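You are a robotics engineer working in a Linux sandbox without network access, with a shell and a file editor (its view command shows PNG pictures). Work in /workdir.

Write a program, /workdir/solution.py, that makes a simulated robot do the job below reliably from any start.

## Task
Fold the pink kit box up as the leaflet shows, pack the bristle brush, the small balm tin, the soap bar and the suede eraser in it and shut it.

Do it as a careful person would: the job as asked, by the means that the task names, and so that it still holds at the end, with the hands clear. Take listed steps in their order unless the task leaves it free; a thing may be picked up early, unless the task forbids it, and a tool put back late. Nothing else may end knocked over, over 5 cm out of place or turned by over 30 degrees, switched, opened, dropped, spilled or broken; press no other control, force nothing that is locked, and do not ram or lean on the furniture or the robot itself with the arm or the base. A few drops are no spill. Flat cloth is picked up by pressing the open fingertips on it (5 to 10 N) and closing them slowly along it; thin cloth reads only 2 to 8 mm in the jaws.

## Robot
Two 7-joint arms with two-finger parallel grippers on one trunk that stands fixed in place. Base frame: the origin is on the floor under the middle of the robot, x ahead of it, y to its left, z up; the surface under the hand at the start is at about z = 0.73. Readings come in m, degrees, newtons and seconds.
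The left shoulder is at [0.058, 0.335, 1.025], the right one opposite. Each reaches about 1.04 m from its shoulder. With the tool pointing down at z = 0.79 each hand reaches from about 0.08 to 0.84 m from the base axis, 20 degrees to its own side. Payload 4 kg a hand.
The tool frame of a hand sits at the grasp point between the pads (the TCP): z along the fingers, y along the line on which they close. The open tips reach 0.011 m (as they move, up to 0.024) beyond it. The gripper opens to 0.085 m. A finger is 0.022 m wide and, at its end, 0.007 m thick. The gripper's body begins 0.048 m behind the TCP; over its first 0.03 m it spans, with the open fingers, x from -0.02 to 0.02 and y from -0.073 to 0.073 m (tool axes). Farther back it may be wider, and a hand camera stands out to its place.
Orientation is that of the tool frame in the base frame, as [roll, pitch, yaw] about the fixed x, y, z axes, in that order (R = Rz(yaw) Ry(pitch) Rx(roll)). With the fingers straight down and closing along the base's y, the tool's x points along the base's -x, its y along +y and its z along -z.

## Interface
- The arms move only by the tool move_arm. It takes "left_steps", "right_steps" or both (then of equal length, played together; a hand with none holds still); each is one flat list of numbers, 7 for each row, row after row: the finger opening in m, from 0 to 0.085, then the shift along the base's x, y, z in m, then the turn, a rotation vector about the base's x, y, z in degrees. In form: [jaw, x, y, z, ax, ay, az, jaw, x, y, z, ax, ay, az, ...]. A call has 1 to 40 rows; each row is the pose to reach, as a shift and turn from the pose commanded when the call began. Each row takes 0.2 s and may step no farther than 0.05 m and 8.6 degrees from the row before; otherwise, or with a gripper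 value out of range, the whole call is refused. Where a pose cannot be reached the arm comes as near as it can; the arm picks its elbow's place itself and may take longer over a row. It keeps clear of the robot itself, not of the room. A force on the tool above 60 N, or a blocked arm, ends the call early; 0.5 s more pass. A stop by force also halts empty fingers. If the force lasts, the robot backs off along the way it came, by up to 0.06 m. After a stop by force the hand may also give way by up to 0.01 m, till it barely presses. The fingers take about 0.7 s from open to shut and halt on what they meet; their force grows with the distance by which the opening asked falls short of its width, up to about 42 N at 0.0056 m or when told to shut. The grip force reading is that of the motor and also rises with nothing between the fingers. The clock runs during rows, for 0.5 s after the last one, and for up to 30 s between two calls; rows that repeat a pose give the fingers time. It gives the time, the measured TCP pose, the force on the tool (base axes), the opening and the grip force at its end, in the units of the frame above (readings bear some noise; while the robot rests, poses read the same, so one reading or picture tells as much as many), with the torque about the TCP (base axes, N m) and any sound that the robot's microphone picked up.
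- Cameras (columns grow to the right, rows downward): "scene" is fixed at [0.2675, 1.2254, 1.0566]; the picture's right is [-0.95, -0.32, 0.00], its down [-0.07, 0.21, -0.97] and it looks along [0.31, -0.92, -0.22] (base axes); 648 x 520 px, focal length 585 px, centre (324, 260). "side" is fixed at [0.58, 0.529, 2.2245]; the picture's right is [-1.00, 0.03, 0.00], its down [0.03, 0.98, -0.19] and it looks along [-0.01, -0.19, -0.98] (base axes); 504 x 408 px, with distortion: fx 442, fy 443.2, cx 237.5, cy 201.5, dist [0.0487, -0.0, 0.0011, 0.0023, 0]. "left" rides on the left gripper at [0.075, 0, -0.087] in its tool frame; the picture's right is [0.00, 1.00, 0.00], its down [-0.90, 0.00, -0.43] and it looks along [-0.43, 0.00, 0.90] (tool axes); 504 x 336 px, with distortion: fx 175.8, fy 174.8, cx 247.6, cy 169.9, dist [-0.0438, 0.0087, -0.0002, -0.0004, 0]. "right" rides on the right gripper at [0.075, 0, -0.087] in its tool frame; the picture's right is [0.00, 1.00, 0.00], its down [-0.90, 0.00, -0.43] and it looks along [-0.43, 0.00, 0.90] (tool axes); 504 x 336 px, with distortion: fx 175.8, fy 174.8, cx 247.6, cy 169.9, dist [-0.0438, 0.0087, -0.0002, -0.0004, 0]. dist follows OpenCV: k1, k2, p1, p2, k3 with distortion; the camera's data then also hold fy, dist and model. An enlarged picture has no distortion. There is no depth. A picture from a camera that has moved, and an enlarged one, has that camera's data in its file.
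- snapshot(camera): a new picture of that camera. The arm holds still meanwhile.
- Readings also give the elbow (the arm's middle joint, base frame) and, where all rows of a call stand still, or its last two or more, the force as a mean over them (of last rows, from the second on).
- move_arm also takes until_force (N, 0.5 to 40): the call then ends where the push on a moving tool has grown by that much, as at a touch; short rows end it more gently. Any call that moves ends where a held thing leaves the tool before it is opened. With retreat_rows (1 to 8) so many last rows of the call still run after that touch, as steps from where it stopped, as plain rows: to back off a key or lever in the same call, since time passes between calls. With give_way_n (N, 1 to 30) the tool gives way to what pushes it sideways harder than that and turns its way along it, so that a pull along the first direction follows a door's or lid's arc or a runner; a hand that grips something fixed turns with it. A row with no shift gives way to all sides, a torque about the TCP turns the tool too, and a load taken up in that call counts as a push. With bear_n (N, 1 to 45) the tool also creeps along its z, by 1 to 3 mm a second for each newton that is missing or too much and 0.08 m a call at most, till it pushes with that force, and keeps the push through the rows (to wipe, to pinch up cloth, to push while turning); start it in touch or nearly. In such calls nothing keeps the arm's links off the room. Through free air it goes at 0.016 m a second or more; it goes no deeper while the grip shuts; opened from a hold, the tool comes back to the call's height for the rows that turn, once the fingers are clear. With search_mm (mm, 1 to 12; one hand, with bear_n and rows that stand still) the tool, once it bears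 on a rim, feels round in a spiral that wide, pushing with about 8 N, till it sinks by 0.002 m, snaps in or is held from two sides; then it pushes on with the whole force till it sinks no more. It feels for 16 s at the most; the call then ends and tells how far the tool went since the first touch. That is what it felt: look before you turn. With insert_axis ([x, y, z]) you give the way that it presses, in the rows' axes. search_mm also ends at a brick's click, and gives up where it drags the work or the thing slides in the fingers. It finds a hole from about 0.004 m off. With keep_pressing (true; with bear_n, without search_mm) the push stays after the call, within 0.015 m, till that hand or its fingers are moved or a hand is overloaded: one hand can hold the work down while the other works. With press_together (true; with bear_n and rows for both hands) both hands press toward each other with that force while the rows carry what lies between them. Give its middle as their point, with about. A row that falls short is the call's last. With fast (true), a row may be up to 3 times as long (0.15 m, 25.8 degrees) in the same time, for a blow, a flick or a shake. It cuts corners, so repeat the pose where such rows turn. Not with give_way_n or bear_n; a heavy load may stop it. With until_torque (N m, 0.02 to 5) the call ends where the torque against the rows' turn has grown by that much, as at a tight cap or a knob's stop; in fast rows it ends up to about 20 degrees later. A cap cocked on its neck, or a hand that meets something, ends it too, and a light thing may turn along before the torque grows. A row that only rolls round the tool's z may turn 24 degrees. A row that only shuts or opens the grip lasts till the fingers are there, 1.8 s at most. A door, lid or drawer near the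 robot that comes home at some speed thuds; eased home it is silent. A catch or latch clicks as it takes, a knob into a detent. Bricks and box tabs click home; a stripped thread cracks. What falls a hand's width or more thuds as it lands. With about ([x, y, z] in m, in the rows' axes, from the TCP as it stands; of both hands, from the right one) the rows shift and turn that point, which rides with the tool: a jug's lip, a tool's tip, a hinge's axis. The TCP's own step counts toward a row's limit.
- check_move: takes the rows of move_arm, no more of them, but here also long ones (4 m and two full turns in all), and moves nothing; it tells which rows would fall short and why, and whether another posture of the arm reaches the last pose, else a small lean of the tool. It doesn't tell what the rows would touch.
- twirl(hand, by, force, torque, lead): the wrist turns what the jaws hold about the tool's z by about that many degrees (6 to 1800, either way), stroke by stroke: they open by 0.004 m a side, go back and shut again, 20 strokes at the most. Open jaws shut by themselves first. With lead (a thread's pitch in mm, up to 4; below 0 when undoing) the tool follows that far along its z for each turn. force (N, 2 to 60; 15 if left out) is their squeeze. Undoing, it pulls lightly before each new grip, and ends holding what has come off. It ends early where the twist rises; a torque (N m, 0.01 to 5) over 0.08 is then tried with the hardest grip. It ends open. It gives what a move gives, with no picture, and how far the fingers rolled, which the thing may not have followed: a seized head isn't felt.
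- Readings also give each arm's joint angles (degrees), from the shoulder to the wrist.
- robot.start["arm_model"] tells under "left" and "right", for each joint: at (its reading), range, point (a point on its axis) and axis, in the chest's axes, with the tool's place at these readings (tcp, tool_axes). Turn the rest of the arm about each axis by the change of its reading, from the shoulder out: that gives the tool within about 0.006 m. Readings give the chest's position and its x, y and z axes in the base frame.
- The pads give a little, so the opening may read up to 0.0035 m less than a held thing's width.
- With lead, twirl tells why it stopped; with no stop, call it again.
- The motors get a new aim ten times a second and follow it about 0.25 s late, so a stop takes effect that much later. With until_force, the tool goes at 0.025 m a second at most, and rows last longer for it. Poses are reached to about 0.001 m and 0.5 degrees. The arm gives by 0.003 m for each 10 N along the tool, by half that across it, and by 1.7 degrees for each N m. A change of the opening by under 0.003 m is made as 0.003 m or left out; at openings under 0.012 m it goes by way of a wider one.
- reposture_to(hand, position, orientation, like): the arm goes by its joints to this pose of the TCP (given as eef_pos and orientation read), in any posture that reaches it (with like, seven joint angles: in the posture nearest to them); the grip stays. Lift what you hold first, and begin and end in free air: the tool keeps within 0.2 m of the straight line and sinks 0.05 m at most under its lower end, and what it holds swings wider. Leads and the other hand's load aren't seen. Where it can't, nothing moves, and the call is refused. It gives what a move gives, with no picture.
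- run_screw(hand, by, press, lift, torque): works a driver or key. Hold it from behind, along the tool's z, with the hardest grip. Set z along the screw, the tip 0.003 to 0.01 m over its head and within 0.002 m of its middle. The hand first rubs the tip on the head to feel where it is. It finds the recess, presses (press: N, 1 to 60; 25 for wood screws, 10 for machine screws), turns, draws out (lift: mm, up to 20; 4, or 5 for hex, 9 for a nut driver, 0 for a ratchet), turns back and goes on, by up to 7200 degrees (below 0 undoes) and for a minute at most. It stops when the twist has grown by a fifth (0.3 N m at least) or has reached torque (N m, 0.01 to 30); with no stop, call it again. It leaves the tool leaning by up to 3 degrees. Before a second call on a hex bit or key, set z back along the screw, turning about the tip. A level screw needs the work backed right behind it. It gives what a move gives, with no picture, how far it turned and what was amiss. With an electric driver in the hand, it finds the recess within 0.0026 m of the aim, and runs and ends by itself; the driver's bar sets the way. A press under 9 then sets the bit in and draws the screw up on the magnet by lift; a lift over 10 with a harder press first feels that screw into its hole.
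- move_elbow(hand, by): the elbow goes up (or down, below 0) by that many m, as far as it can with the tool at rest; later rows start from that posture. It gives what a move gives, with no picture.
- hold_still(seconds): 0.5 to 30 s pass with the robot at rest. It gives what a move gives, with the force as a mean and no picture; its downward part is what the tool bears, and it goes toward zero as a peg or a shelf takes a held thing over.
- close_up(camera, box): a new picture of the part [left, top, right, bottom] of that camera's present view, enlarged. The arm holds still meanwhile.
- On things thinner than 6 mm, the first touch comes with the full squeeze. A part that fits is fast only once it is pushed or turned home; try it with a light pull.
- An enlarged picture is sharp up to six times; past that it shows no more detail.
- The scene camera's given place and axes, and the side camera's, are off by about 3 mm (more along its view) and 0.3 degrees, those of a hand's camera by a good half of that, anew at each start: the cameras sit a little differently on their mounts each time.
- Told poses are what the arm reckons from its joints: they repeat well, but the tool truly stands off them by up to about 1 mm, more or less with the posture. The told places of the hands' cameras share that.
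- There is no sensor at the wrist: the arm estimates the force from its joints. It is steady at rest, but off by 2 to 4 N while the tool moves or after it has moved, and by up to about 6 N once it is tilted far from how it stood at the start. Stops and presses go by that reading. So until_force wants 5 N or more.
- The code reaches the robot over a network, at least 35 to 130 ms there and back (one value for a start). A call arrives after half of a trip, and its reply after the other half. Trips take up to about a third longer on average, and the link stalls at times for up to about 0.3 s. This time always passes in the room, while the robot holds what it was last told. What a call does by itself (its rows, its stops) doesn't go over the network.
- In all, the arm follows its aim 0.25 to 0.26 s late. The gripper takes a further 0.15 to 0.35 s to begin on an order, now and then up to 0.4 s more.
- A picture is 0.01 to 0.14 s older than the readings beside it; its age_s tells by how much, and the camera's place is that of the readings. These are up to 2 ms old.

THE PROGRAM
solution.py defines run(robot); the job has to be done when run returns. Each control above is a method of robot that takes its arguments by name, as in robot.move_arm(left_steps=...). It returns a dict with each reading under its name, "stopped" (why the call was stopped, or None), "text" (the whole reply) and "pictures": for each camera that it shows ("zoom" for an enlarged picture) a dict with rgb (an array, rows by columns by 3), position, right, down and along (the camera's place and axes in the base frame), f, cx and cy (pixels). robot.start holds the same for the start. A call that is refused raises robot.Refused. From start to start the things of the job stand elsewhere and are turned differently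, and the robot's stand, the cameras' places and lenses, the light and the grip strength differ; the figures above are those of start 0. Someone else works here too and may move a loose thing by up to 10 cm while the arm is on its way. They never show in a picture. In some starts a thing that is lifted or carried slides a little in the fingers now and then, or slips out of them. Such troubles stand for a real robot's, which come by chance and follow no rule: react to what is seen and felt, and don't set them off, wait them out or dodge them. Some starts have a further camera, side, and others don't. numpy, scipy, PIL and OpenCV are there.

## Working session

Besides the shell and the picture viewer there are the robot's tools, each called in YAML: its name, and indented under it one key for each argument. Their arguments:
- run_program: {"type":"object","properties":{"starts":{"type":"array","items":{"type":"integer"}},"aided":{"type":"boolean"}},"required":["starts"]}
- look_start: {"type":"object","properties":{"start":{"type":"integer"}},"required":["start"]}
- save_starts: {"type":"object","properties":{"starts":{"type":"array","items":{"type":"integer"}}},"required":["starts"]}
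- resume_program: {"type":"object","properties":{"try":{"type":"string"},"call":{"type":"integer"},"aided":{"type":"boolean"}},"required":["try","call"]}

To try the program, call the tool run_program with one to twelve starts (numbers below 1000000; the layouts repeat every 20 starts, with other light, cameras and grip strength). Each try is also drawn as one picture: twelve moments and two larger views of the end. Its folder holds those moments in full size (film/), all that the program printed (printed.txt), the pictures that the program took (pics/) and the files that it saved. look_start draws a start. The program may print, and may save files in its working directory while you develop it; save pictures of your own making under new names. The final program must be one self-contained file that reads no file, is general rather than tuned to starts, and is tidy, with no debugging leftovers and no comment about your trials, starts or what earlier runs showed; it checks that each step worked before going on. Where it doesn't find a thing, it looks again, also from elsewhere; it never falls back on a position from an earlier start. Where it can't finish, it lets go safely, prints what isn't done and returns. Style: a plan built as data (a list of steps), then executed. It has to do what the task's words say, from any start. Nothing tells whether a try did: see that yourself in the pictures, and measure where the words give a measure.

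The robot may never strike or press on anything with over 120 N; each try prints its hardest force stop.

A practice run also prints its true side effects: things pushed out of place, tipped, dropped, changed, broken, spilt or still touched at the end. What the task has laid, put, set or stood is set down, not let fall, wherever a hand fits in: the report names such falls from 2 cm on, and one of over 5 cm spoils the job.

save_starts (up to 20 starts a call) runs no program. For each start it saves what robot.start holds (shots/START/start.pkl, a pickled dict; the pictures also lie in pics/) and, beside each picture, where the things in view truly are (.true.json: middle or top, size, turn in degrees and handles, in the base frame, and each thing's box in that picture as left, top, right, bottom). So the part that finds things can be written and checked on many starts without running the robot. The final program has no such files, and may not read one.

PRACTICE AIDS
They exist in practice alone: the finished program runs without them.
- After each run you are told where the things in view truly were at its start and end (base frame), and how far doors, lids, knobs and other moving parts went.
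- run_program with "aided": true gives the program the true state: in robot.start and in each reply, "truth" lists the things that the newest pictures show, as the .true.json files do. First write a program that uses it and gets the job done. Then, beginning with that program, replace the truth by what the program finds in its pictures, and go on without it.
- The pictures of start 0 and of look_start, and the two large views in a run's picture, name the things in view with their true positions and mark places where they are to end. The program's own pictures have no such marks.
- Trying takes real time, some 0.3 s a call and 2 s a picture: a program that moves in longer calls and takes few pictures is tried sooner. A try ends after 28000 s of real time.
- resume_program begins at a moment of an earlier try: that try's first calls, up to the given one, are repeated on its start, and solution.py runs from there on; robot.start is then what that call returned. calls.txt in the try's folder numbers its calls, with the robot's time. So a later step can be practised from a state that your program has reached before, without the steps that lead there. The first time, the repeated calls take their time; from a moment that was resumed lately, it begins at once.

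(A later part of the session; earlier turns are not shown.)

run_program:
  starts: [300,301,302,303,304,305,306,307,308,309]

```text
start 300: the program ran to its end; ended at 650 s after 340 calls; force stops 0; side effects: none; picture: runs/103_start300/film.png
truly, at the start (base frame, m): pink kit box middle [0.499, 0.218, 0.731], turned -90.0 degrees; bristle brush middle [0.555, -0.11, 0.749], turned -90.0 degrees; pink kit box inside top [0.501, 0.218, 0.733], turned -90.0 degrees; small balm tin middle [0.48, -0.045, 0.748], turned -90.0 degrees; soap bar middle [0.475, -0.138, 0.748], turned -86.0 degrees; suede eraser middle [0.402, -0.08, 0.747], turned -95.0 degrees; pink kit box left side middle [0.5, 0.335, 0.731], turned to 0.0 degrees (shut 90.0, open 0.0); pink kit box left back ear middle [0.6, 0.334, 0.731], turned to 0.0 degrees (shut 90.0, open 0.0); goods board middle [0.48, -0.09, 0.734], turned -90.0 degrees; pink kit box back wall middle [0.6, 0.218, 0.731], turned to -0.0 degrees (shut 90.0, open 0.0); pink kit box left front ear middle [0.397, 0.335, 0.731], turned to -0.0 degrees (shut 90.0, open 0.0); pink kit box left lid wing middle [0.7, 0.323, 0.731], turned to 0.0 degrees (shut 90.0, open 0.0); pink kit box front wall middle [0.398, 0.219, 0.731], turned to -0.0 degrees (shut 90.0, open 0.0); pink kit box lid middle [0.696, 0.217, 0.731], turned to 0.0 degrees (shut 90.0, open 0.0); pink kit box wall top middle [0.37, 0.219, 0.731], turned to -0.0 degrees (shut 90.0, open 0.0); pink kit box right side middle [0.498, 0.102, 0.731], turned to 0.0 degrees (shut 90.0, open 0.0)
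truly, at the end (base frame, m): pink kit box middle [0.413, 0.217, 0.731], turned -91.0 degrees; bristle brush middle [0.445, 0.25, 0.743], turned -91.0 degrees; pink kit box inside top [0.415, 0.217, 0.733], turned -91.0 degrees; small balm tin middle [0.391, 0.255, 0.742], turned -91.0 degrees; soap bar middle [0.391, 0.18, 0.742], turned -92.0 degrees; suede eraser middle [0.444, 0.172, 0.741], turned -91.0 degrees; pink kit box left lid wing middle [0.417, 0.305, 0.758], turned to 87.8 degrees (shut 90.0, open 0.0); pink kit box left back ear middle [0.487, 0.281, 0.756], turned to 89.8 degrees (shut 90.0, open 0.0); pink kit box right lid wing middle [0.415, 0.129, 0.758], turned to 87.8 degrees (shut 90.0, open 0.0); pink kit box right back ear middle [0.486, 0.152, 0.756], turned to 89.8 degrees (shut 90.0, open 0.0); pink kit box left side middle [0.414, 0.309, 0.756], turned to 89.5 degrees (shut 90.0, open 0.0); pink kit box lid middle [0.418, 0.217, 0.777], turned to 92.4 degrees (shut 90.0, open 0.0); pink kit box right side middle [0.412, 0.125, 0.756], turned to 89.5 degrees (shut 90.0, open 0.0); pink kit box back wall middle [0.49, 0.216, 0.756], turned to 90.2 degrees (shut 90.0, open 0.0); pink kit box wall top middle [0.34, 0.218, 0.781], turned to 87.5 degrees (shut 90.0, open 0.0); pink kit box left front ear middle [0.341, 0.28, 0.756], turned to 89.6 degrees (shut 90.0, open 0.0)
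truly, parts that move: pink kit box left side turns from 90 (shut) to 0 (open) degrees: 0 at the start, 0 to 136.7 on the way, 89.5 at the end; pink kit box left back ear turns from 90 (shut) to 0 (open) degrees: 0 at the start, -3.7 to 172 on the way, 89.8 at the end; pink kit box back wall turns from 90 (shut) to 0 (open) degrees: -0 at the start, -2.9 to 90.6 on the way, 90.2 at the end; pink kit box left front ear turns from 90 (shut) to 0 (open) degrees: -0 at the start, -3.7 to 171.5 on the way, 89.6 at the end; pink kit box left lid wing turns from 90 (shut) to 0 (open) degrees: 0 at the start, 0 to 94.5 on the way, 87.8 at the end; pink kit box front wall turns from 90 (shut) to 0 (open) degrees: -0 at the start, -0.1 to 90.7 on the way, 89.4 at the end; pink kit box lid turns from 90 (shut) to 0 (open) degrees: 0 at the start, 0 to 92.4 on the way, 92.4 at the end; pink kit box wall top turns from 90 (shut) to 0 (open) degrees: -0 at the start, -0 to 88.9 on the way, 87.5 at the end
The box is folded, packed and shut.

start 301: the program ran to its end; ended at 655 s after 339 calls; force stops 0; side effects: none; picture: runs/103_start301/film.png
truly, at the start (base frame, m): pink kit box middle [0.435, 0.155, 0.731], turned -90.0 degrees; bristle brush middle [0.505, -0.16, 0.749], turned -90.0 degrees; pink kit box inside top [0.437, 0.155, 0.733], turned -90.0 degrees; small balm tin middle [0.43, -0.095, 0.748], turned -90.0 degrees; soap bar middle [0.425, -0.188, 0.748], turned -86.0 degrees; suede eraser middle [0.352, -0.13, 0.747], turned -95.0 degrees; pink kit box left back ear middle [0.536, 0.271, 0.731], turned to 0.0 degrees (shut 90.0, open 0.0); pink kit box left side middle [0.435, 0.271, 0.731], turned to 0.0 degrees (shut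 90.0, open 0.0); pink kit box back wall middle [0.537, 0.155, 0.731], turned to -0.0 degrees (shut 90.0, open 0.0); pink kit box left lid wing middle [0.636, 0.261, 0.731], turned to 0.0 degrees (shut 90.0, open 0.0); pink kit box lid middle [0.633, 0.155, 0.731], turned to 0.0 degrees (shut 90.0, open 0.0); pink kit box left front ear middle [0.333, 0.271, 0.731], turned to -0.0 degrees (shut 90.0, open 0.0); pink kit box front wall middle [0.334, 0.155, 0.731], turned to -0.0 degrees (shut 90.0, open 0.0); goods board middle [0.43, -0.14, 0.734], turned -90.0 degrees; pink kit box right back ear middle [0.536, 0.039, 0.731], turned to 0.0 degrees (shut 90.0, open 0.0); pink kit box right side middle [0.435, 0.039, 0.731], turned to 0.0 degrees (shut 90.0, open 0.0)
truly, at the end (base frame, m): pink kit box middle [0.356, 0.152, 0.731], turned -92.0 degrees; bristle brush middle [0.387, 0.185, 0.743], turned -91.0 degrees; pink kit box inside top [0.358, 0.152, 0.733], turned -92.0 degrees; small balm tin middle [0.333, 0.189, 0.742], turned -92.0 degrees; soap bar middle [0.334, 0.112, 0.742], turned -91.0 degrees; suede eraser middle [0.387, 0.106, 0.741], turned -91.0 degrees; pink kit box right lid wing middle [0.356, 0.064, 0.758], turned to 87.8 degrees (shut 90.0, open 0.0); pink kit box left lid wing middle [0.361, 0.239, 0.758], turned to 87.8 degrees (shut 90.0, open 0.0); pink kit box left back ear middle [0.43, 0.214, 0.756], turned to 91.9 degrees (shut 90.0, open 0.0); pink kit box right back ear middle [0.427, 0.085, 0.756], turned to 90.0 degrees (shut 90.0, open 0.0); pink kit box right side middle [0.353, 0.06, 0.756], turned to 89.5 degrees (shut 90.0, open 0.0); pink kit box left side middle [0.359, 0.243, 0.756], turned to 89.6 degrees (shut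 90.0, open 0.0); pink kit box lid middle [0.361, 0.152, 0.777], turned to 92.4 degrees (shut 90.0, open 0.0); pink kit box back wall middle [0.432, 0.15, 0.756], turned to 90.2 degrees (shut 90.0, open 0.0); pink kit box wall top middle [0.282, 0.154, 0.781], turned to 87.7 degrees (shut 90.0, open 0.0); pink kit box right front ear middle [0.281, 0.091, 0.756], turned to 89.6 degrees (shut 90.0, open 0.0)
truly, parts that move: pink kit box left back ear turns from 90 (shut) to 0 (open) degrees: 0 at the start, -4.2 to 172 on the way, 91.9 at the end; pink kit box left side turns from 90 (shut) to 0 (open) degrees: 0 at the start, 0 to 137 on the way, 89.6 at the end; pink kit box back wall turns from 90 (shut) to 0 (open) degrees: -0 at the start, -2.5 to 90.6 on the way, 90.2 at the end; pink kit box left lid wing turns from 90 (shut) to 0 (open) degrees: 0 at the start, 0 to 94.6 on the way, 87.8 at the end; pink kit box lid turns from 90 (shut) to 0 (open) degrees: 0 at the start, 0 to 92.4 on the way, 92.4 at the end; pink kit box left front ear turns from 90 (shut) to 0 (open) degrees: -0 at the start, -4.2 to 171.8 on the way, 89.6 at the end; pink kit box front wall turns from 90 (shut) to 0 (open) degrees: -0 at the start, -0 to 90.7 on the way, 89.4 at the end; pink kit box right back ear turns from 90 (shut) to 0 (open) degrees: 0 at the start, -4.5 to 172 on the way, 90 at the end
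The box is folded, packed and shut.

start 302: the program ran to its end; ended at 945 s after 442 calls; force stops 0; side effects: ck box on the floor; picture: runs/103_start302/film.png
truly, at the start (base frame, m): pink kit box middle [0.504, 0.211, 0.731], turned -94.0 degrees; bristle brush middle [0.555, -0.11, 0.749], turned -90.0 degrees; pink kit box inside top [0.505, 0.211, 0.733], turned -94.0 degrees; small balm tin middle [0.48, -0.045, 0.748], turned -90.0 degrees; soap bar middle [0.475, -0.138, 0.748], turned -86.0 degrees; suede eraser middle [0.402, -0.08, 0.747], turned -95.0 degrees; pink kit box front wall middle [0.403, 0.218, 0.731], turned to -0.0 degrees (shut 90.0, open 0.0); pink kit box back wall middle [0.605, 0.204, 0.731], turned to -0.0 degrees (shut 90.0, open 0.0); pink kit box left side middle [0.512, 0.327, 0.731], turned to 0.0 degrees (shut 90.0, open 0.0); pink kit box right side middle [0.495, 0.095, 0.731], turned to 0.0 degrees (shut 90.0, open 0.0); pink kit box wall top middle [0.375, 0.22, 0.731], turned to -0.0 degrees (shut 90.0, open 0.0); goods board middle [0.48, -0.09, 0.734], turned -90.0 degrees; pink kit box left front ear middle [0.41, 0.334, 0.731], turned to -0.0 degrees (shut 90.0, open 0.0); pink kit box inner wall middle [0.348, 0.222, 0.731], turned to 0.0 degrees (shut 90.0, open 0.0); pink kit box left back ear middle [0.613, 0.319, 0.731], turned to 0.0 degrees (shut 90.0, open 0.0); pink kit box right front ear middle [0.393, 0.103, 0.731], turned to -0.0 degrees (shut 90.0, open 0.0)
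truly, at the end (base frame, m): pink kit box middle [0.244, 0.223, 0.03], turned -92.0 degrees; bristle brush middle [0.373, 0.264, 0.039], turned -9.0 degrees; pink kit box inside top [0.246, 0.223, 0.031], turned -92.0 degrees; small balm tin middle [0.302, 0.249, 0.02], turned -113.0 degrees; soap bar middle [0.237, 0.191, 0.044], turned -103.0 degrees; suede eraser middle [0.355, 0.245, 0.02], turned 152.0 degrees; goods board middle [0.48, -0.09, 0.734], turned -90.0 degrees
truly, parts that move: pink kit box front wall turns from 90 (shut) to 0 (open) degrees: -0 at the start, -0 to 90.5 on the way, 51.7 at the end; pink kit box back wall turns from 90 (shut) to 0 (open) degrees: -0 at the start, -0.1 to 98.2 on the way, 82.4 at the end; pink kit box left side turns from 90 (shut) to 0 (open) degrees: 0 at the start, 0 to 135.7 on the way, 73.1 at the end; pink kit box right side turns from 90 (shut) to 0 (open) degrees: 0 at the start, 0 to 137.3 on the way, 71.5 at the end; pink kit box wall top turns from 90 (shut) to 0 (open) degrees: -0 at the start, -0.6 to 98.7 on the way, 52.4 at the end; pink kit box left front ear turns from 90 (shut) to 0 (open) degrees: -0 at the start, -2.1 to 171.8 on the way, 90.9 at the end; pink kit box inner wall turns from 90 (shut) to 0 (open) degrees: 0 at the start, -0.1 to 103 on the way, 50.2 at the end; pink kit box left back ear turns from 90 (shut) to 0 (open) degrees: 0 at the start, -2.1 to 172 on the way, 91.7 at the end
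lift the front wall: the front wall stands at 2 degrees
lower the lid with its wings inside: the back wall stands at 36 degrees, the lid stands at 23 degrees
lower the lid with its wings inside: the back wall stands at 40 degrees, the lid stands at 19 degrees
lower the lid with its wings inside: the back wall stands at 45 degrees, the lid stands at 17 degrees
Stopped: the box can't be made out. Not done: lower the lid with its wings inside; shut the lid with its flap tucked in; press the front wall home.

start 303: the program ran to its end; ended at 651 s after 348 calls; force stops 0; side effects: none; picture: runs/103_start303/film.png
truly, at the start (base frame, m): pink kit box middle [0.502, 0.123, 0.731], turned -90.0 degrees; bristle brush middle [0.555, -0.21, 0.749], turned -90.0 degrees; pink kit box inside top [0.503, 0.123, 0.733], turned -90.0 degrees; small balm tin middle [0.48, -0.145, 0.748], turned -90.0 degrees; soap bar middle [0.475, -0.238, 0.748], turned -86.0 degrees; suede eraser middle [0.402, -0.18, 0.747], turned -95.0 degrees; pink kit box back wall middle [0.603, 0.123, 0.731], turned to -0.0 degrees (shut 90.0, open 0.0); pink kit box right side middle [0.502, 0.007, 0.731], turned to 0.0 degrees (shut 90.0, open 0.0); pink kit box right back ear middle [0.603, 0.007, 0.731], turned to 0.0 degrees (shut 90.0, open 0.0); pink kit box front wall middle [0.4, 0.123, 0.731], turned to -0.0 degrees (shut 90.0, open 0.0); pink kit box left side middle [0.501, 0.239, 0.731], turned to 0.0 degrees (shut 90.0, open 0.0); pink kit box left back ear middle [0.602, 0.239, 0.731], turned to 0.0 degrees (shut 90.0, open 0.0); pink kit box wall top middle [0.373, 0.123, 0.731], turned to -0.0 degrees (shut 90.0, open 0.0); pink kit box right front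 ear middle [0.4, 0.007, 0.731], turned to -0.0 degrees (shut 90.0, open 0.0); pink kit box lid middle [0.699, 0.123, 0.731], turned to 0.0 degrees (shut 90.0, open 0.0); pink kit box right lid wing middle [0.702, 0.018, 0.731], turned to 0.0 degrees (shut 90.0, open 0.0)
truly, at the end (base frame, m): pink kit box middle [0.421, 0.121, 0.731], turned -88.0 degrees; bristle brush middle [0.45, 0.157, 0.743], turned -88.0 degrees; pink kit box inside top [0.423, 0.121, 0.733], turned -88.0 degrees; small balm tin middle [0.394, 0.159, 0.742], turned -90.0 degrees; soap bar middle [0.4, 0.083, 0.742], turned -88.0 degrees; suede eraser middle [0.453, 0.076, 0.741], turned -88.0 degrees; pink kit box left lid wing middle [0.422, 0.209, 0.758], turned to 87.8 degrees (shut 90.0, open 0.0); pink kit box right lid wing middle [0.427, 0.034, 0.758], turned to 87.8 degrees (shut 90.0, open 0.0); pink kit box left back ear middle [0.492, 0.187, 0.756], turned to 89.5 degrees (shut 90.0, open 0.0); pink kit box left side middle [0.418, 0.213, 0.756], turned to 89.5 degrees (shut 90.0, open 0.0); pink kit box lid middle [0.426, 0.121, 0.777], turned to 93.3 degrees (shut 90.0, open 0.0); pink kit box right side middle [0.424, 0.029, 0.756], turned to 89.5 degrees (shut 90.0, open 0.0); pink kit box back wall middle [0.498, 0.123, 0.756], turned to 89.3 degrees (shut 90.0, open 0.0); pink kit box wall top middle [0.347, 0.119, 0.781], turned to 86.3 degrees (shut 90.0, open 0.0); pink kit box left front ear middle [0.346, 0.181, 0.756], turned to 89.6 degrees (shut 90.0, open 0.0); pink kit box inner wall middle [0.351, 0.119, 0.757], turned to 92.8 degrees (shut 90.0, open 0.0)
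truly, parts that move: pink kit box back wall turns from 90 (shut) to 0 (open) degrees: -0 at the start, -1.6 to 90.5 on the way, 89.3 at the end; pink kit box right side turns from 90 (shut) to 0 (open) degrees: 0 at the start, 0 to 137.7 on the way, 89.5 at the end; pink kit box right back ear turns from 90 (shut) to 0 (open) degrees: 0 at the start, -5.4 to 172 on the way, 89.5 at the end; pink kit box front wall turns from 90 (shut) to 0 (open) degrees: -0 at the start, -0.1 to 90.7 on the way, 89.4 at the end; pink kit box left side turns from 90 (shut) to 0 (open) degrees: 0 at the start, 0 to 137 on the way, 89.5 at the end; pink kit box left back ear turns from 90 (shut) to 0 (open) degrees: 0 at the start, -4.3 to 172 on the way, 89.5 at the end; pink kit box wall top turns from 90 (shut) to 0 (open) degrees: -0 at the start, -0 to 87.7 on the way, 86.3 at the end; pink kit box right front ear turns from 90 (shut) to 0 (open) degrees: -0 at the start, -5.5 to 171.8 on the way, 89.6 at the end
pack the bristle brush: the bristle brush is not in the fingers
The box is folded, packed and shut.

start 304: the program ran to its end; ended at 636 s after 339 calls; force stops 0; side effects: none; picture: runs/103_start304/film.png
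truly, at the start (base frame, m): pink kit box middle [0.464, 0.169, 0.731], turned -89.0 degrees; bristle brush middle [0.505, -0.16, 0.749], turned -90.0 degrees; pink kit box inside top [0.465, 0.169, 0.733], turned -89.0 degrees; small balm tin middle [0.43, -0.095, 0.748], turned -90.0 degrees; soap bar middle [0.425, -0.188, 0.748], turned -86.0 degrees; suede eraser middle [0.352, -0.13, 0.747], turned -95.0 degrees; pink kit box back wall middle [0.565, 0.17, 0.731], turned to -0.0 degrees (shut 90.0, open 0.0); pink kit box left side middle [0.462, 0.285, 0.731], turned to 0.0 degrees (shut 90.0, open 0.0); pink kit box left back ear middle [0.563, 0.286, 0.731], turned to 0.0 degrees (shut 90.0, open 0.0); pink kit box front wall middle [0.362, 0.168, 0.731], turned to -0.0 degrees (shut 90.0, open 0.0); goods board middle [0.43, -0.14, 0.734], turned -90.0 degrees; pink kit box right side middle [0.465, 0.053, 0.731], turned to 0.0 degrees (shut 90.0, open 0.0); pink kit box left front ear middle [0.36, 0.284, 0.731], turned to -0.0 degrees (shut 90.0, open 0.0); pink kit box lid middle [0.661, 0.171, 0.731], turned to 0.0 degrees (shut 90.0, open 0.0); pink kit box right back ear middle [0.565, 0.054, 0.731], turned to 0.0 degrees (shut 90.0, open 0.0); pink kit box wall top middle [0.334, 0.168, 0.731], turned to -0.0 degrees (shut 90.0, open 0.0)
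truly, at the end (base frame, m): pink kit box middle [0.38, 0.166, 0.731], turned -89.0 degrees; bristle brush middle [0.411, 0.201, 0.743], turned -89.0 degrees; pink kit box inside top [0.382, 0.166, 0.733], turned -89.0 degrees; small balm tin middle [0.355, 0.203, 0.742], turned -91.0 degrees; soap bar middle [0.36, 0.126, 0.742], turned -89.0 degrees; suede eraser middle [0.413, 0.123, 0.741], turned -89.0 degrees; pink kit box left lid wing middle [0.381, 0.254, 0.758], turned to 87.8 degrees (shut 90.0, open 0.0); pink kit box left back ear middle [0.452, 0.232, 0.756], turned to 89.8 degrees (shut 90.0, open 0.0); pink kit box right lid wing middle [0.384, 0.078, 0.758], turned to 87.8 degrees (shut 90.0, open 0.0); pink kit box right back ear middle [0.455, 0.103, 0.756], turned to 89.8 degrees (shut 90.0, open 0.0); pink kit box left side middle [0.378, 0.258, 0.756], turned to 89.5 degrees (shut 90.0, open 0.0); pink kit box right side middle [0.382, 0.074, 0.756], turned to 89.5 degrees (shut 90.0, open 0.0); pink kit box lid middle [0.385, 0.166, 0.777], turned to 92.3 degrees (shut 90.0, open 0.0); pink kit box back wall middle [0.456, 0.168, 0.756], turned to 90.3 degrees (shut 90.0, open 0.0); pink kit box wall top middle [0.306, 0.165, 0.781], turned to 86.6 degrees (shut 90.0, open 0.0); pink kit box left front ear middle [0.305, 0.227, 0.756], turned to 89.6 degrees (shut 90.0, open 0.0)
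truly, parts that move: pink kit box back wall turns from 90 (shut) to 0 (open) degrees: -0 at the start, -2.3 to 90.6 on the way, 90.3 at the end; pink kit box left side turns from 90 (shut) to 0 (open) degrees: 0 at the start, 0 to 136.7 on the way, 89.5 at the end; pink kit box left back ear turns from 90 (shut) to 0 (open) degrees: 0 at the start, -3.9 to 172 on the way, 89.8 at the end; pink kit box front wall turns from 90 (shut) to 0 (open) degrees: -0 at the start, -0.1 to 90.7 on the way, 89.4 at the end; pink kit box right side turns from 90 (shut) to 0 (open) degrees: 0 at the start, 0 to 137 on the way, 89.5 at the end; pink kit box left front ear turns from 90 (shut) to 0 (open) degrees: -0 at the start, -3.9 to 171.9 on the way, 89.6 at the end; pink kit box lid turns from 90 (shut) to 0 (open) degrees: 0 at the start, 0 to 92.3 on the way, 92.3 at the end; pink kit box right back ear turns from 90 (shut) to 0 (open) degrees: 0 at the start, -4.3 to 172 on the way, 89.8 at the end
The box is folded, packed and shut.

start 305: the program ran to its end; ended at 684 s after 343 calls; force stops 0; side effects: none; picture: runs/103_start305/film.png
truly, at the start (base frame, m): pink kit box middle [0.464, 0.113, 0.731], turned -89.0 degrees; bristle brush middle [0.505, -0.21, 0.749], turned -90.0 degrees; pink kit box inside top [0.466, 0.113, 0.733], turned -89.0 degrees; small balm tin middle [0.43, -0.145, 0.748], turned -90.0 degrees; soap bar middle [0.425, -0.238, 0.748], turned -86.0 degrees; suede eraser middle [0.352, -0.18, 0.747], turned -95.0 degrees; pink kit box back wall middle [0.565, 0.114, 0.731], turned to -0.0 degrees (shut 90.0, open 0.0); pink kit box left back ear middle [0.563, 0.23, 0.731], turned to 0.0 degrees (shut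 90.0, open 0.0); pink kit box left side middle [0.462, 0.229, 0.731], turned to 0.0 degrees (shut 90.0, open 0.0); pink kit box lid middle [0.661, 0.116, 0.731], turned to 0.0 degrees (shut 90.0, open 0.0); pink kit box right back ear middle [0.567, -0.002, 0.731], turned to 0.0 degrees (shut 90.0, open 0.0); pink kit box left lid wing middle [0.663, 0.222, 0.731], turned to 0.0 degrees (shut 90.0, open 0.0); pink kit box right side middle [0.466, -0.004, 0.731], turned to 0.0 degrees (shut 90.0, open 0.0); pink kit box front wall middle [0.363, 0.111, 0.731], turned to -0.0 degrees (shut 90.0, open 0.0); pink kit box left front ear middle [0.36, 0.227, 0.731], turned to -0.0 degrees (shut 90.0, open 0.0); pink kit box wall top middle [0.335, 0.11, 0.731], turned to -0.0 degrees (shut 90.0, open 0.0)
truly, at the end (base frame, m): pink kit box middle [0.387, 0.104, 0.731], turned -90.0 degrees; bristle brush middle [0.415, 0.139, 0.743], turned -90.0 degrees; pink kit box inside top [0.388, 0.104, 0.733], turned -90.0 degrees; small balm tin middle [0.36, 0.142, 0.742], turned -95.0 degrees; soap bar middle [0.364, 0.067, 0.742], turned -90.0 degrees; suede eraser middle [0.417, 0.063, 0.741], turned -90.0 degrees; pink kit box right lid wing middle [0.389, 0.017, 0.758], turned to 87.8 degrees (shut 90.0, open 0.0); pink kit box left lid wing middle [0.389, 0.192, 0.758], turned to 87.8 degrees (shut 90.0, open 0.0); pink kit box right back ear middle [0.46, 0.04, 0.756], turned to 89.6 degrees (shut 90.0, open 0.0); pink kit box left back ear middle [0.46, 0.169, 0.756], turned to 89.6 degrees (shut 90.0, open 0.0); pink kit box right side middle [0.387, 0.013, 0.756], turned to 89.5 degrees (shut 90.0, open 0.0); pink kit box left side middle [0.387, 0.196, 0.756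], turned to 89.5 degrees (shut 90.0, open 0.0); pink kit box lid middle [0.392, 0.104, 0.777], turned to 92.6 degrees (shut 90.0, open 0.0); pink kit box back wall middle [0.463, 0.104, 0.756], turned to 90.0 degrees (shut 90.0, open 0.0); pink kit box wall top middle [0.313, 0.104, 0.781], turned to 86.3 degrees (shut 90.0, open 0.0); pink kit box right front ear middle [0.313, 0.042, 0.756], turned to 89.6 degrees (shut 90.0, open 0.0)
truly, parts that move: pink kit box back wall turns from 90 (shut) to 0 (open) degrees: -0 at the start, -2.3 to 90.6 on the way, 90 at the end; pink kit box left back ear turns from 90 (shut) to 0 (open) degrees: 0 at the start, -4.3 to 172 on the way, 89.6 at the end; pink kit box left side turns from 90 (shut) to 0 (open) degrees: 0 at the start, 0 to 137 on the way, 89.5 at the end; pink kit box lid turns from 90 (shut) to 0 (open) degrees: 0 at the start, 0 to 92.6 on the way, 92.6 at the end; pink kit box right back ear turns from 90 (shut) to 0 (open) degrees: 0 at the start, -4.9 to 172 on the way, 89.6 at the end; pink kit box left lid wing turns from 90 (shut) to 0 (open) degrees: 0 at the start, 0 to 96.9 on the way, 87.8 at the end; pink kit box right side turns from 90 (shut) to 0 (open) degrees: 0 at the start, 0 to 137.3 on the way, 89.5 at the end; pink kit box front wall turns from 90 (shut) to 0 (open) degrees: -0 at the start, -0.1 to 90.7 on the way, 89.4 at the end
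pack the suede eraser: stopped in row 8 (right hand): the held thing left the tool; the commanded pose is now the measured one
The box is folded, packed and shut.

start 306: the program ran to its end; ended at 653 s after 334 calls; force stops 0; side effects: none; picture: runs/103_start306/film.png
truly, at the start (base frame, m): pink kit box middle [0.485, 0.055, 0.731], turned -90.0 degrees; bristle brush middle [0.555, -0.26, 0.749], turned -90.0 degrees; pink kit box inside top [0.487, 0.055, 0.733], turned -90.0 degrees; small balm tin middle [0.48, -0.195, 0.748], turned -90.0 degrees; soap bar middle [0.475, -0.288, 0.748], turned -86.0 degrees; suede eraser middle [0.402, -0.23, 0.747], turned -95.0 degrees; pink kit box back wall middle [0.587, 0.055, 0.731], turned to -0.0 degrees (shut 90.0, open 0.0); pink kit box left side middle [0.485, 0.171, 0.731], turned to 0.0 degrees (shut 90.0, open 0.0); pink kit box left back ear middle [0.586, 0.171, 0.731], turned to 0.0 degrees (shut 90.0, open 0.0); pink kit box front wall middle [0.384, 0.055, 0.731], turned to -0.0 degrees (shut 90.0, open 0.0); pink kit box lid middle [0.683, 0.055, 0.731], turned to 0.0 degrees (shut 90.0, open 0.0); pink kit box left lid wing middle [0.686, 0.161, 0.731], turned to 0.0 degrees (shut 90.0, open 0.0); pink kit box left front ear middle [0.383, 0.171, 0.731], turned to -0.0 degrees (shut 90.0, open 0.0); pink kit box right side middle [0.485, -0.061, 0.731], turned to 0.0 degrees (shut 90.0, open 0.0); pink kit box right back ear middle [0.586, -0.061, 0.731], turned to 0.0 degrees (shut 90.0, open 0.0); goods board middle [0.48, -0.24, 0.734], turned -90.0 degrees
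truly, at the end (base frame, m): pink kit box middle [0.4, 0.05, 0.731], turned -89.0 degrees; bristle brush middle [0.43, 0.085, 0.743], turned -89.0 degrees; pink kit box inside top [0.401, 0.05, 0.733], turned -89.0 degrees; small balm tin middle [0.374, 0.086, 0.742], turned -90.0 degrees; soap bar middle [0.38, 0.012, 0.742], turned -89.0 degrees; suede eraser middle [0.434, 0.004, 0.741], turned -89.0 degrees; pink kit box left lid wing middle [0.401, 0.138, 0.758], turned to 87.8 degrees (shut 90.0, open 0.0); pink kit box right lid wing middle [0.404, -0.038, 0.758], turned to 87.8 degrees (shut 90.0, open 0.0); pink kit box left back ear middle [0.472, 0.115, 0.756], turned to 89.6 degrees (shut 90.0, open 0.0); pink kit box right back ear middle [0.474, -0.013, 0.756], turned to 89.6 degrees (shut 90.0, open 0.0); pink kit box left side middle [0.398, 0.142, 0.756], turned to 89.5 degrees (shut 90.0, open 0.0); pink kit box right side middle [0.401, -0.042, 0.756], turned to 89.5 degrees (shut 90.0, open 0.0); pink kit box lid middle [0.405, 0.05, 0.777], turned to 92.7 degrees (shut 90.0, open 0.0); pink kit box back wall middle [0.476, 0.051, 0.756], turned to 89.9 degrees (shut 90.0, open 0.0); pink kit box wall top middle [0.326, 0.049, 0.781], turned to 86.5 degrees (shut 90.0, open 0.0); pink kit box left front ear middle [0.325, 0.111, 0.756], turned to 89.6 degrees (shut 90.0, open 0.0)
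truly, parts that move: pink kit box back wall turns from 90 (shut) to 0 (open) degrees: -0 at the start, -2.5 to 90.6 on the way, 89.9 at the end; pink kit box left side turns from 90 (shut) to 0 (open) degrees: 0 at the start, 0 to 136.9 on the way, 89.5 at the end; pink kit box left back ear turns from 90 (shut) to 0 (open) degrees: 0 at the start, -4.2 to 172 on the way, 89.6 at the end; pink kit box front wall turns from 90 (shut) to 0 (open) degrees: -0 at the start, -0.1 to 90.7 on the way, 89.4 at the end; pink kit box lid turns from 90 (shut) to 0 (open) degrees: 0 at the start, 0 to 92.8 on the way, 92.7 at the end; pink kit box left lid wing turns from 90 (shut) to 0 (open) degrees: 0 at the start, 0 to 93.4 on the way, 87.8 at the end; pink kit box left front ear turns from 90 (shut) to 0 (open) degrees: -0 at the start, -4.2 to 172 on the way, 89.6 at the end; pink kit box right side turns from 90 (shut) to 0 (open) degrees: 0 at the start, 0 to 137 on the way, 89.5 at the end
The box is folded, packed and shut.

start 307: the program ran to its end; ended at 661 s after 356 calls; force stops 0; side effects: none; picture: runs/103_start307/film.png
truly, at the start (base frame, m): pink kit box middle [0.567, 0.167, 0.731], turned -91.0 degrees; bristle brush middle [0.605, -0.16, 0.749], turned -90.0 degrees; pink kit box inside top [0.569, 0.167, 0.733], turned -91.0 degrees; small balm tin middle [0.53, -0.095, 0.748], turned -90.0 degrees; soap bar middle [0.525, -0.188, 0.748], turned -86.0 degrees; suede eraser middle [0.452, -0.13, 0.747], turned -95.0 degrees; pink kit box front wall middle [0.466, 0.168, 0.731], turned to -0.0 degrees (shut 90.0, open 0.0); pink kit box wall top middle [0.438, 0.169, 0.731], turned to -0.0 degrees (shut 90.0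, open 0.0); pink kit box inner wall middle [0.411, 0.169, 0.731], turned to 0.0 degrees (shut 90.0, open 0.0); pink kit box left front ear middle [0.467, 0.285, 0.731], turned to -0.0 degrees (shut 90.0, open 0.0); pink kit box left side middle [0.569, 0.283, 0.731], turned to 0.0 degrees (shut 90.0, open 0.0); pink kit box right front ear middle [0.463, 0.052, 0.731], turned to -0.0 degrees (shut 90.0, open 0.0); pink kit box right side middle [0.566, 0.051, 0.731], turned to 0.0 degrees (shut 90.0, open 0.0); pink kit box back wall middle [0.669, 0.166, 0.731], turned to -0.0 degrees (shut 90.0, open 0.0); pink kit box left back ear middle [0.67, 0.282, 0.731], turned to 0.0 degrees (shut 90.0, open 0.0); pink kit box right back ear middle [0.667, 0.05, 0.731], turned to 0.0 degrees (shut 90.0, open 0.0)
truly, at the end (base frame, m): pink kit box middle [0.438, 0.168, 0.731], turned -90.0 degrees; bristle brush middle [0.468, 0.203, 0.743], turned -89.0 degrees; pink kit box inside top [0.44, 0.168, 0.733], turned -90.0 degrees; small balm tin middle [0.413, 0.204, 0.742], turned -91.0 degrees; soap bar middle [0.416, 0.127, 0.742], turned -89.0 degrees; suede eraser middle [0.469, 0.123, 0.741], turned -90.0 degrees; pink kit box right lid wing middle [0.441, 0.081, 0.758], turned to 87.8 degrees (shut 90.0, open 0.0); pink kit box left lid wing middle [0.44, 0.256, 0.758], turned to 87.8 degrees (shut 90.0, open 0.0); pink kit box left back ear middle [0.511, 0.233, 0.756], turned to 91.2 degrees (shut 90.0, open 0.0); pink kit box right back ear middle [0.511, 0.104, 0.756], turned to 90.4 degrees (shut 90.0, open 0.0); pink kit box right side middle [0.439, 0.077, 0.756], turned to 89.5 degrees (shut 90.0, open 0.0); pink kit box left side middle [0.438, 0.26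, 0.756], turned to 89.5 degrees (shut 90.0, open 0.0); pink kit box lid middle [0.443, 0.168, 0.777], turned to 92.3 degrees (shut 90.0, open 0.0); pink kit box back wall middle [0.515, 0.169, 0.756], turned to 90.3 degrees (shut 90.0, open 0.0); pink kit box wall top middle [0.365, 0.168, 0.781], turned to 86.5 degrees (shut 90.0, open 0.0); pink kit box right front ear middle [0.365, 0.105, 0.756], turned to 89.6 degrees (shut 90.0, open 0.0)
truly, parts that move: pink kit box front wall turns from 90 (shut) to 0 (open) degrees: -0 at the start, -0.1 to 90.7 on the way, 89.4 at the end; pink kit box wall top turns from 90 (shut) to 0 (open) degrees: -0 at the start, -0 to 87.9 on the way, 86.5 at the end; pink kit box inner wall turns from 90 (shut) to 0 (open) degrees: 0 at the start, 0 to 138.6 on the way, 92.7 at the end; pink kit box left front ear turns from 90 (shut) to 0 (open) degrees: -0 at the start, -4.1 to 171.6 on the way, 89.6 at the end; pink kit box left side turns from 90 (shut) to 0 (open) degrees: 0 at the start, 0 to 136.9 on the way, 89.5 at the end; pink kit box right front ear turns from 90 (shut) to 0 (open) degrees: -0 at the start, -4.5 to 172 on the way, 89.6 at the end; pink kit box right side turns from 90 (shut) to 0 (open) degrees: 0 at the start, 0 to 137.2 on the way, 89.5 at the end; pink kit box back wall turns from 90 (shut) to 0 (open) degrees: -0 at the start, -2.6 to 90.6 on the way, 90.3 at the end
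pack the suede eraser: the suede eraser is not in the fingers
The box is folded, packed and shut.

start 308: the program ran to its end; ended at 644 s after 334 calls; force stops 0; side effects: none; picture: runs/103_start308/film.png
truly, at the start (base frame, m): pink kit box middle [0.504, 0.113, 0.731], turned -87.0 degrees; bristle brush middle [0.555, -0.21, 0.749], turned -90.0 degrees; pink kit box inside top [0.505, 0.113, 0.733], turned -87.0 degrees; small balm tin middle [0.48, -0.145, 0.748], turned -90.0 degrees; soap bar middle [0.475, -0.238, 0.748], turned -86.0 degrees; suede eraser middle [0.402, -0.18, 0.747], turned -95.0 degrees; pink kit box back wall middle [0.605, 0.117, 0.731], turned to -0.0 degrees (shut 90.0, open 0.0); pink kit box left side middle [0.498, 0.229, 0.731], turned to 0.0 degrees (shut 90.0, open 0.0); goods board middle [0.48, -0.19, 0.734], turned -90.0 degrees; pink kit box front wall middle [0.402, 0.108, 0.731], turned to -0.0 degrees (shut 90.0, open 0.0); pink kit box left back ear middle [0.599, 0.233, 0.731], turned to 0.0 degrees (shut 90.0, open 0.0); pink kit box right side middle [0.509, -0.003, 0.731], turned to 0.0 degrees (shut 90.0, open 0.0); pink kit box right back ear middle [0.61, 0.002, 0.731], turned to 0.0 degrees (shut 90.0, open 0.0); pink kit box wall top middle [0.375, 0.107, 0.731], turned to -0.0 degrees (shut 90.0, open 0.0); pink kit box left front ear middle [0.396, 0.224, 0.731], turned to -0.0 degrees (shut 90.0, open 0.0); pink kit box lid middle [0.701, 0.122, 0.731], turned to 0.0 degrees (shut 90.0, open 0.0)
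truly, at the end (base frame, m): pink kit box middle [0.426, 0.105, 0.731], turned -88.0 degrees; bristle brush middle [0.455, 0.141, 0.743], turned -88.0 degrees; pink kit box inside top [0.427, 0.105, 0.733], turned -88.0 degrees; small balm tin middle [0.4, 0.142, 0.742], turned -92.0 degrees; soap bar middle [0.406, 0.065, 0.742], turned -88.0 degrees; suede eraser middle [0.459, 0.061, 0.741], turned -88.0 degrees; pink kit box left lid wing middle [0.425, 0.193, 0.758], turned to 87.8 degrees (shut 90.0, open 0.0); pink kit box right lid wing middle [0.432, 0.018, 0.758], turned to 87.8 degrees (shut 90.0, open 0.0); pink kit box left back ear middle [0.497, 0.172, 0.756], turned to 89.6 degrees (shut 90.0, open 0.0); pink kit box right back ear middle [0.501, 0.044, 0.756], turned to 89.6 degrees (shut 90.0, open 0.0); pink kit box left side middle [0.422, 0.197, 0.756], turned to 89.5 degrees (shut 90.0, open 0.0); pink kit box right side middle [0.429, 0.014, 0.756], turned to 89.5 degrees (shut 90.0, open 0.0); pink kit box lid middle [0.431, 0.106, 0.777], turned to 92.8 degrees (shut 90.0, open 0.0); pink kit box back wall middle [0.502, 0.108, 0.756], turned to 89.8 degrees (shut 90.0, open 0.0); pink kit box wall top middle [0.352, 0.103, 0.781], turned to 85.8 degrees (shut 90.0, open 0.0); pink kit box left front ear middle [0.35, 0.165, 0.756], turned to 89.6 degrees (shut 90.0, open 0.0)
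truly, parts that move: pink kit box back wall turns from 90 (shut) to 0 (open) degrees: -0 at the start, -2.4 to 90.6 on the way, 89.8 at the end; pink kit box left side turns from 90 (shut) to 0 (open) degrees: 0 at the start, 0 to 136.6 on the way, 89.5 at the end; pink kit box front wall turns from 90 (shut) to 0 (open) degrees: -0 at the start, -0.1 to 90.7 on the way, 89.4 at the end; pink kit box left back ear turns from 90 (shut) to 0 (open) degrees: 0 at the start, -3.7 to 172 on the way, 89.6 at the end; pink kit box right side turns from 90 (shut) to 0 (open) degrees: 0 at the start, 0 to 136.7 on the way, 89.5 at the end; pink kit box right back ear turns from 90 (shut) to 0 (open) degrees: 0 at the start, -3.6 to 172 on the way, 89.6 at the end; pink kit box wall top turns from 90 (shut) to 0 (open) degrees: -0 at the start, -0 to 87.3 on the way, 85.8 at the end; pink kit box left front ear turns from 90 (shut) to 0 (open) degrees: -0 at the start, -3.7 to 172 on the way, 89.6 at the end
The box is folded, packed and shut.

start 309: the program ran to its end; ended at 667 s after 352 calls; force stops 0; side effects: none; picture: runs/103_start309/film.png
truly, at the start (base frame, m): pink kit box middle [0.561, 0.262, 0.731], turned -92.0 degrees; bristle brush middle [0.605, -0.06, 0.749], turned -90.0 degrees; pink kit box inside top [0.563, 0.262, 0.733], turned -92.0 degrees; small balm tin middle [0.53, 0.005, 0.748], turned -90.0 degrees; soap bar middle [0.525, -0.088, 0.748], turned -86.0 degrees; suede eraser middle [0.452, -0.03, 0.747], turned -95.0 degrees; goods board middle [0.53, -0.04, 0.734], turned -90.0 degrees; pink kit box front wall middle [0.46, 0.266, 0.731], turned to -0.0 degrees (shut 90.0, open 0.0); pink kit box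 wall top middle [0.432, 0.267, 0.731], turned to -0.0 degrees (shut 90.0, open 0.0); pink kit box inner wall middle [0.405, 0.268, 0.731], turned to 0.0 degrees (shut 90.0, open 0.0); pink kit box right front ear middle [0.455, 0.15, 0.731], turned to -0.0 degrees (shut 90.0, open 0.0); pink kit box left front ear middle [0.463, 0.382, 0.731], turned to -0.0 degrees (shut 90.0, open 0.0); pink kit box right side middle [0.557, 0.146, 0.731], turned to 0.0 degrees (shut 90.0, open 0.0); pink kit box left side middle [0.565, 0.378, 0.731], turned to 0.0 degrees (shut 90.0, open 0.0); pink kit box back wall middle [0.663, 0.259, 0.731], turned to -0.0 degrees (shut 90.0, open 0.0); pink kit box right back ear middle [0.658, 0.143, 0.731], turned to 0.0 degrees (shut 90.0, open 0.0)
truly, at the end (base frame, m): pink kit box middle [0.439, 0.272, 0.731], turned -90.0 degrees; bristle brush middle [0.469, 0.305, 0.743], turned -91.0 degrees; pink kit box inside top [0.44, 0.272, 0.733], turned -90.0 degrees; small balm tin middle [0.416, 0.31, 0.742], turned -90.0 degrees; soap bar middle [0.417, 0.233, 0.742], turned -90.0 degrees; suede eraser middle [0.47, 0.225, 0.741], turned -91.0 degrees; pink kit box left lid wing middle [0.442, 0.359, 0.758], turned to 87.8 degrees (shut 90.0, open 0.0); pink kit box left back ear middle [0.512, 0.335, 0.756], turned to 90.6 degrees (shut 90.0, open 0.0); pink kit box right lid wing middle [0.44, 0.184, 0.758], turned to 87.8 degrees (shut 90.0, open 0.0); pink kit box right back ear middle [0.511, 0.207, 0.756], turned to 90.7 degrees (shut 90.0, open 0.0); pink kit box left side middle [0.439, 0.363, 0.756], turned to 89.5 degrees (shut 90.0, open 0.0); pink kit box right side middle [0.438, 0.18, 0.756], turned to 89.5 degrees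 (shut 90.0, open 0.0); pink kit box lid middle [0.443, 0.272, 0.777], turned to 92.3 degrees (shut 90.0, open 0.0); pink kit box back wall middle [0.515, 0.271, 0.756], turned to 90.3 degrees (shut 90.0, open 0.0); pink kit box wall top middle [0.365, 0.272, 0.781], turned to 86.1 degrees (shut 90.0, open 0.0); pink kit box left front ear middle [0.366, 0.335, 0.756], turned to 89.6 degrees (shut 90.0, open 0.0)
truly, parts that move: pink kit box front wall turns from 90 (shut) to 0 (open) degrees: -0 at the start, -0.1 to 90.7 on the way, 89.4 at the end; pink kit box wall top turns from 90 (shut) to 0 (open) degrees: -0 at the start, -0 to 87.6 on the way, 86.1 at the end; pink kit box inner wall turns from 90 (shut) to 0 (open) degrees: 0 at the start, 0 to 137.9 on the way, 93 at the end; pink kit box right front ear turns from 90 (shut) to 0 (open) degrees: -0 at the start, -5.2 to 171.7 on the way, 89.6 at the end; pink kit box left front ear turns from 90 (shut) to 0 (open) degrees: -0 at the start, -3 to 171.7 on the way, 89.6 at the end; pink kit box right side turns from 90 (shut) to 0 (open) degrees: 0 at the start, 0 to 137.4 on the way, 89.5 at the end; pink kit box left side turns from 90 (shut) to 0 (open) degrees: 0 at the start, 0 to 136.2 on the way, 89.5 at the end; pink kit box back wall turns from 90 (shut) to 0 (open) degrees: -0 at the start, -3.4 to 90.6 on the way, 90.3 at the end
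The box is folded, packed and shut.
```

```bash
cd /workdir && ls runs/103_start302 && cat runs/103_start302/printed.txt && ls runs/103_start302/pics | head -100 && wc -l src/*.py
```

```text
calls.txt
film
film.png
pics
printed.txt
solution.py
lift the front wall: the front wall stands at 2 degrees
lower the lid with its wings inside: the back wall stands at 36 degrees, the lid stands at 23 degrees
lower the lid with its wings inside: the back wall stands at 40 degrees, the lid stands at 19 degrees
lower the lid with its wings inside: the back wall stands at 45 degrees, the lid stands at 17 degrees
Stopped: the box can't be made out. Not done: lower the lid with its wings inside; shut the lid with its flap tucked in; press the front wall home.
000_left.json
000_left.png
000_right.json
000_right.png
000_scene.json
000_scene.png
000_side.json
000_side.png
005_left.json
005_left.png
006_right.json
006_right.png
009_left.json
009_left.png
010_right.json
010_right.png
012_left.json
012_left.png
013_right.json
013_right.png
032_left.json
032_left.png
033_right.json
033_right.png
054_left.json
054_left.png
055_right.json
055_right.png
076_left.json
076_left.png
077_right.json
077_right.png
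099_left.json
099_left.png
100_right.json
100_right.png
120_left.json
120_left.png
121_right.json
121_right.png
135_left.json
135_left.png
136_right.json
136_right.png
181_left.json
181_left.png
182_right.json
182_right.png
188_left.json
188_left.png
189_right.json
189_right.png
191_left.json
191_left.png
192_right.json
192_right.png
212_left.json
212_left.png
213_right.json
213_right.png
229_left.json
229_left.png
230_right.json
230_right.png
245_left.json
245_left.png
246_right.json
246_right.png
265_left.json
265_left.png
266_right.json
266_right.png
287_left.json
287_left.png
288_right.json
288_right.png
304_left.json
304_left.png
305_right.json
305_right.png
307_right.json
307_right.png
309_right.json
309_right.png
318_left.json
318_left.png
319_right.json
319_right.png
321_right.json
321_right.png
323_right.json
323_right.png
325_right.json
325_right.png
334_left.json
334_left.png
335_right.json
335_right.png
337_right.json
337_right.png
   178 src/a_rig.py
   310 src/ab_sight.py
   726 src/b_job.py
   280 src/b_job_045.py
   267 src/b_job_old.py
    84 src/dev.py
  1845 total
```

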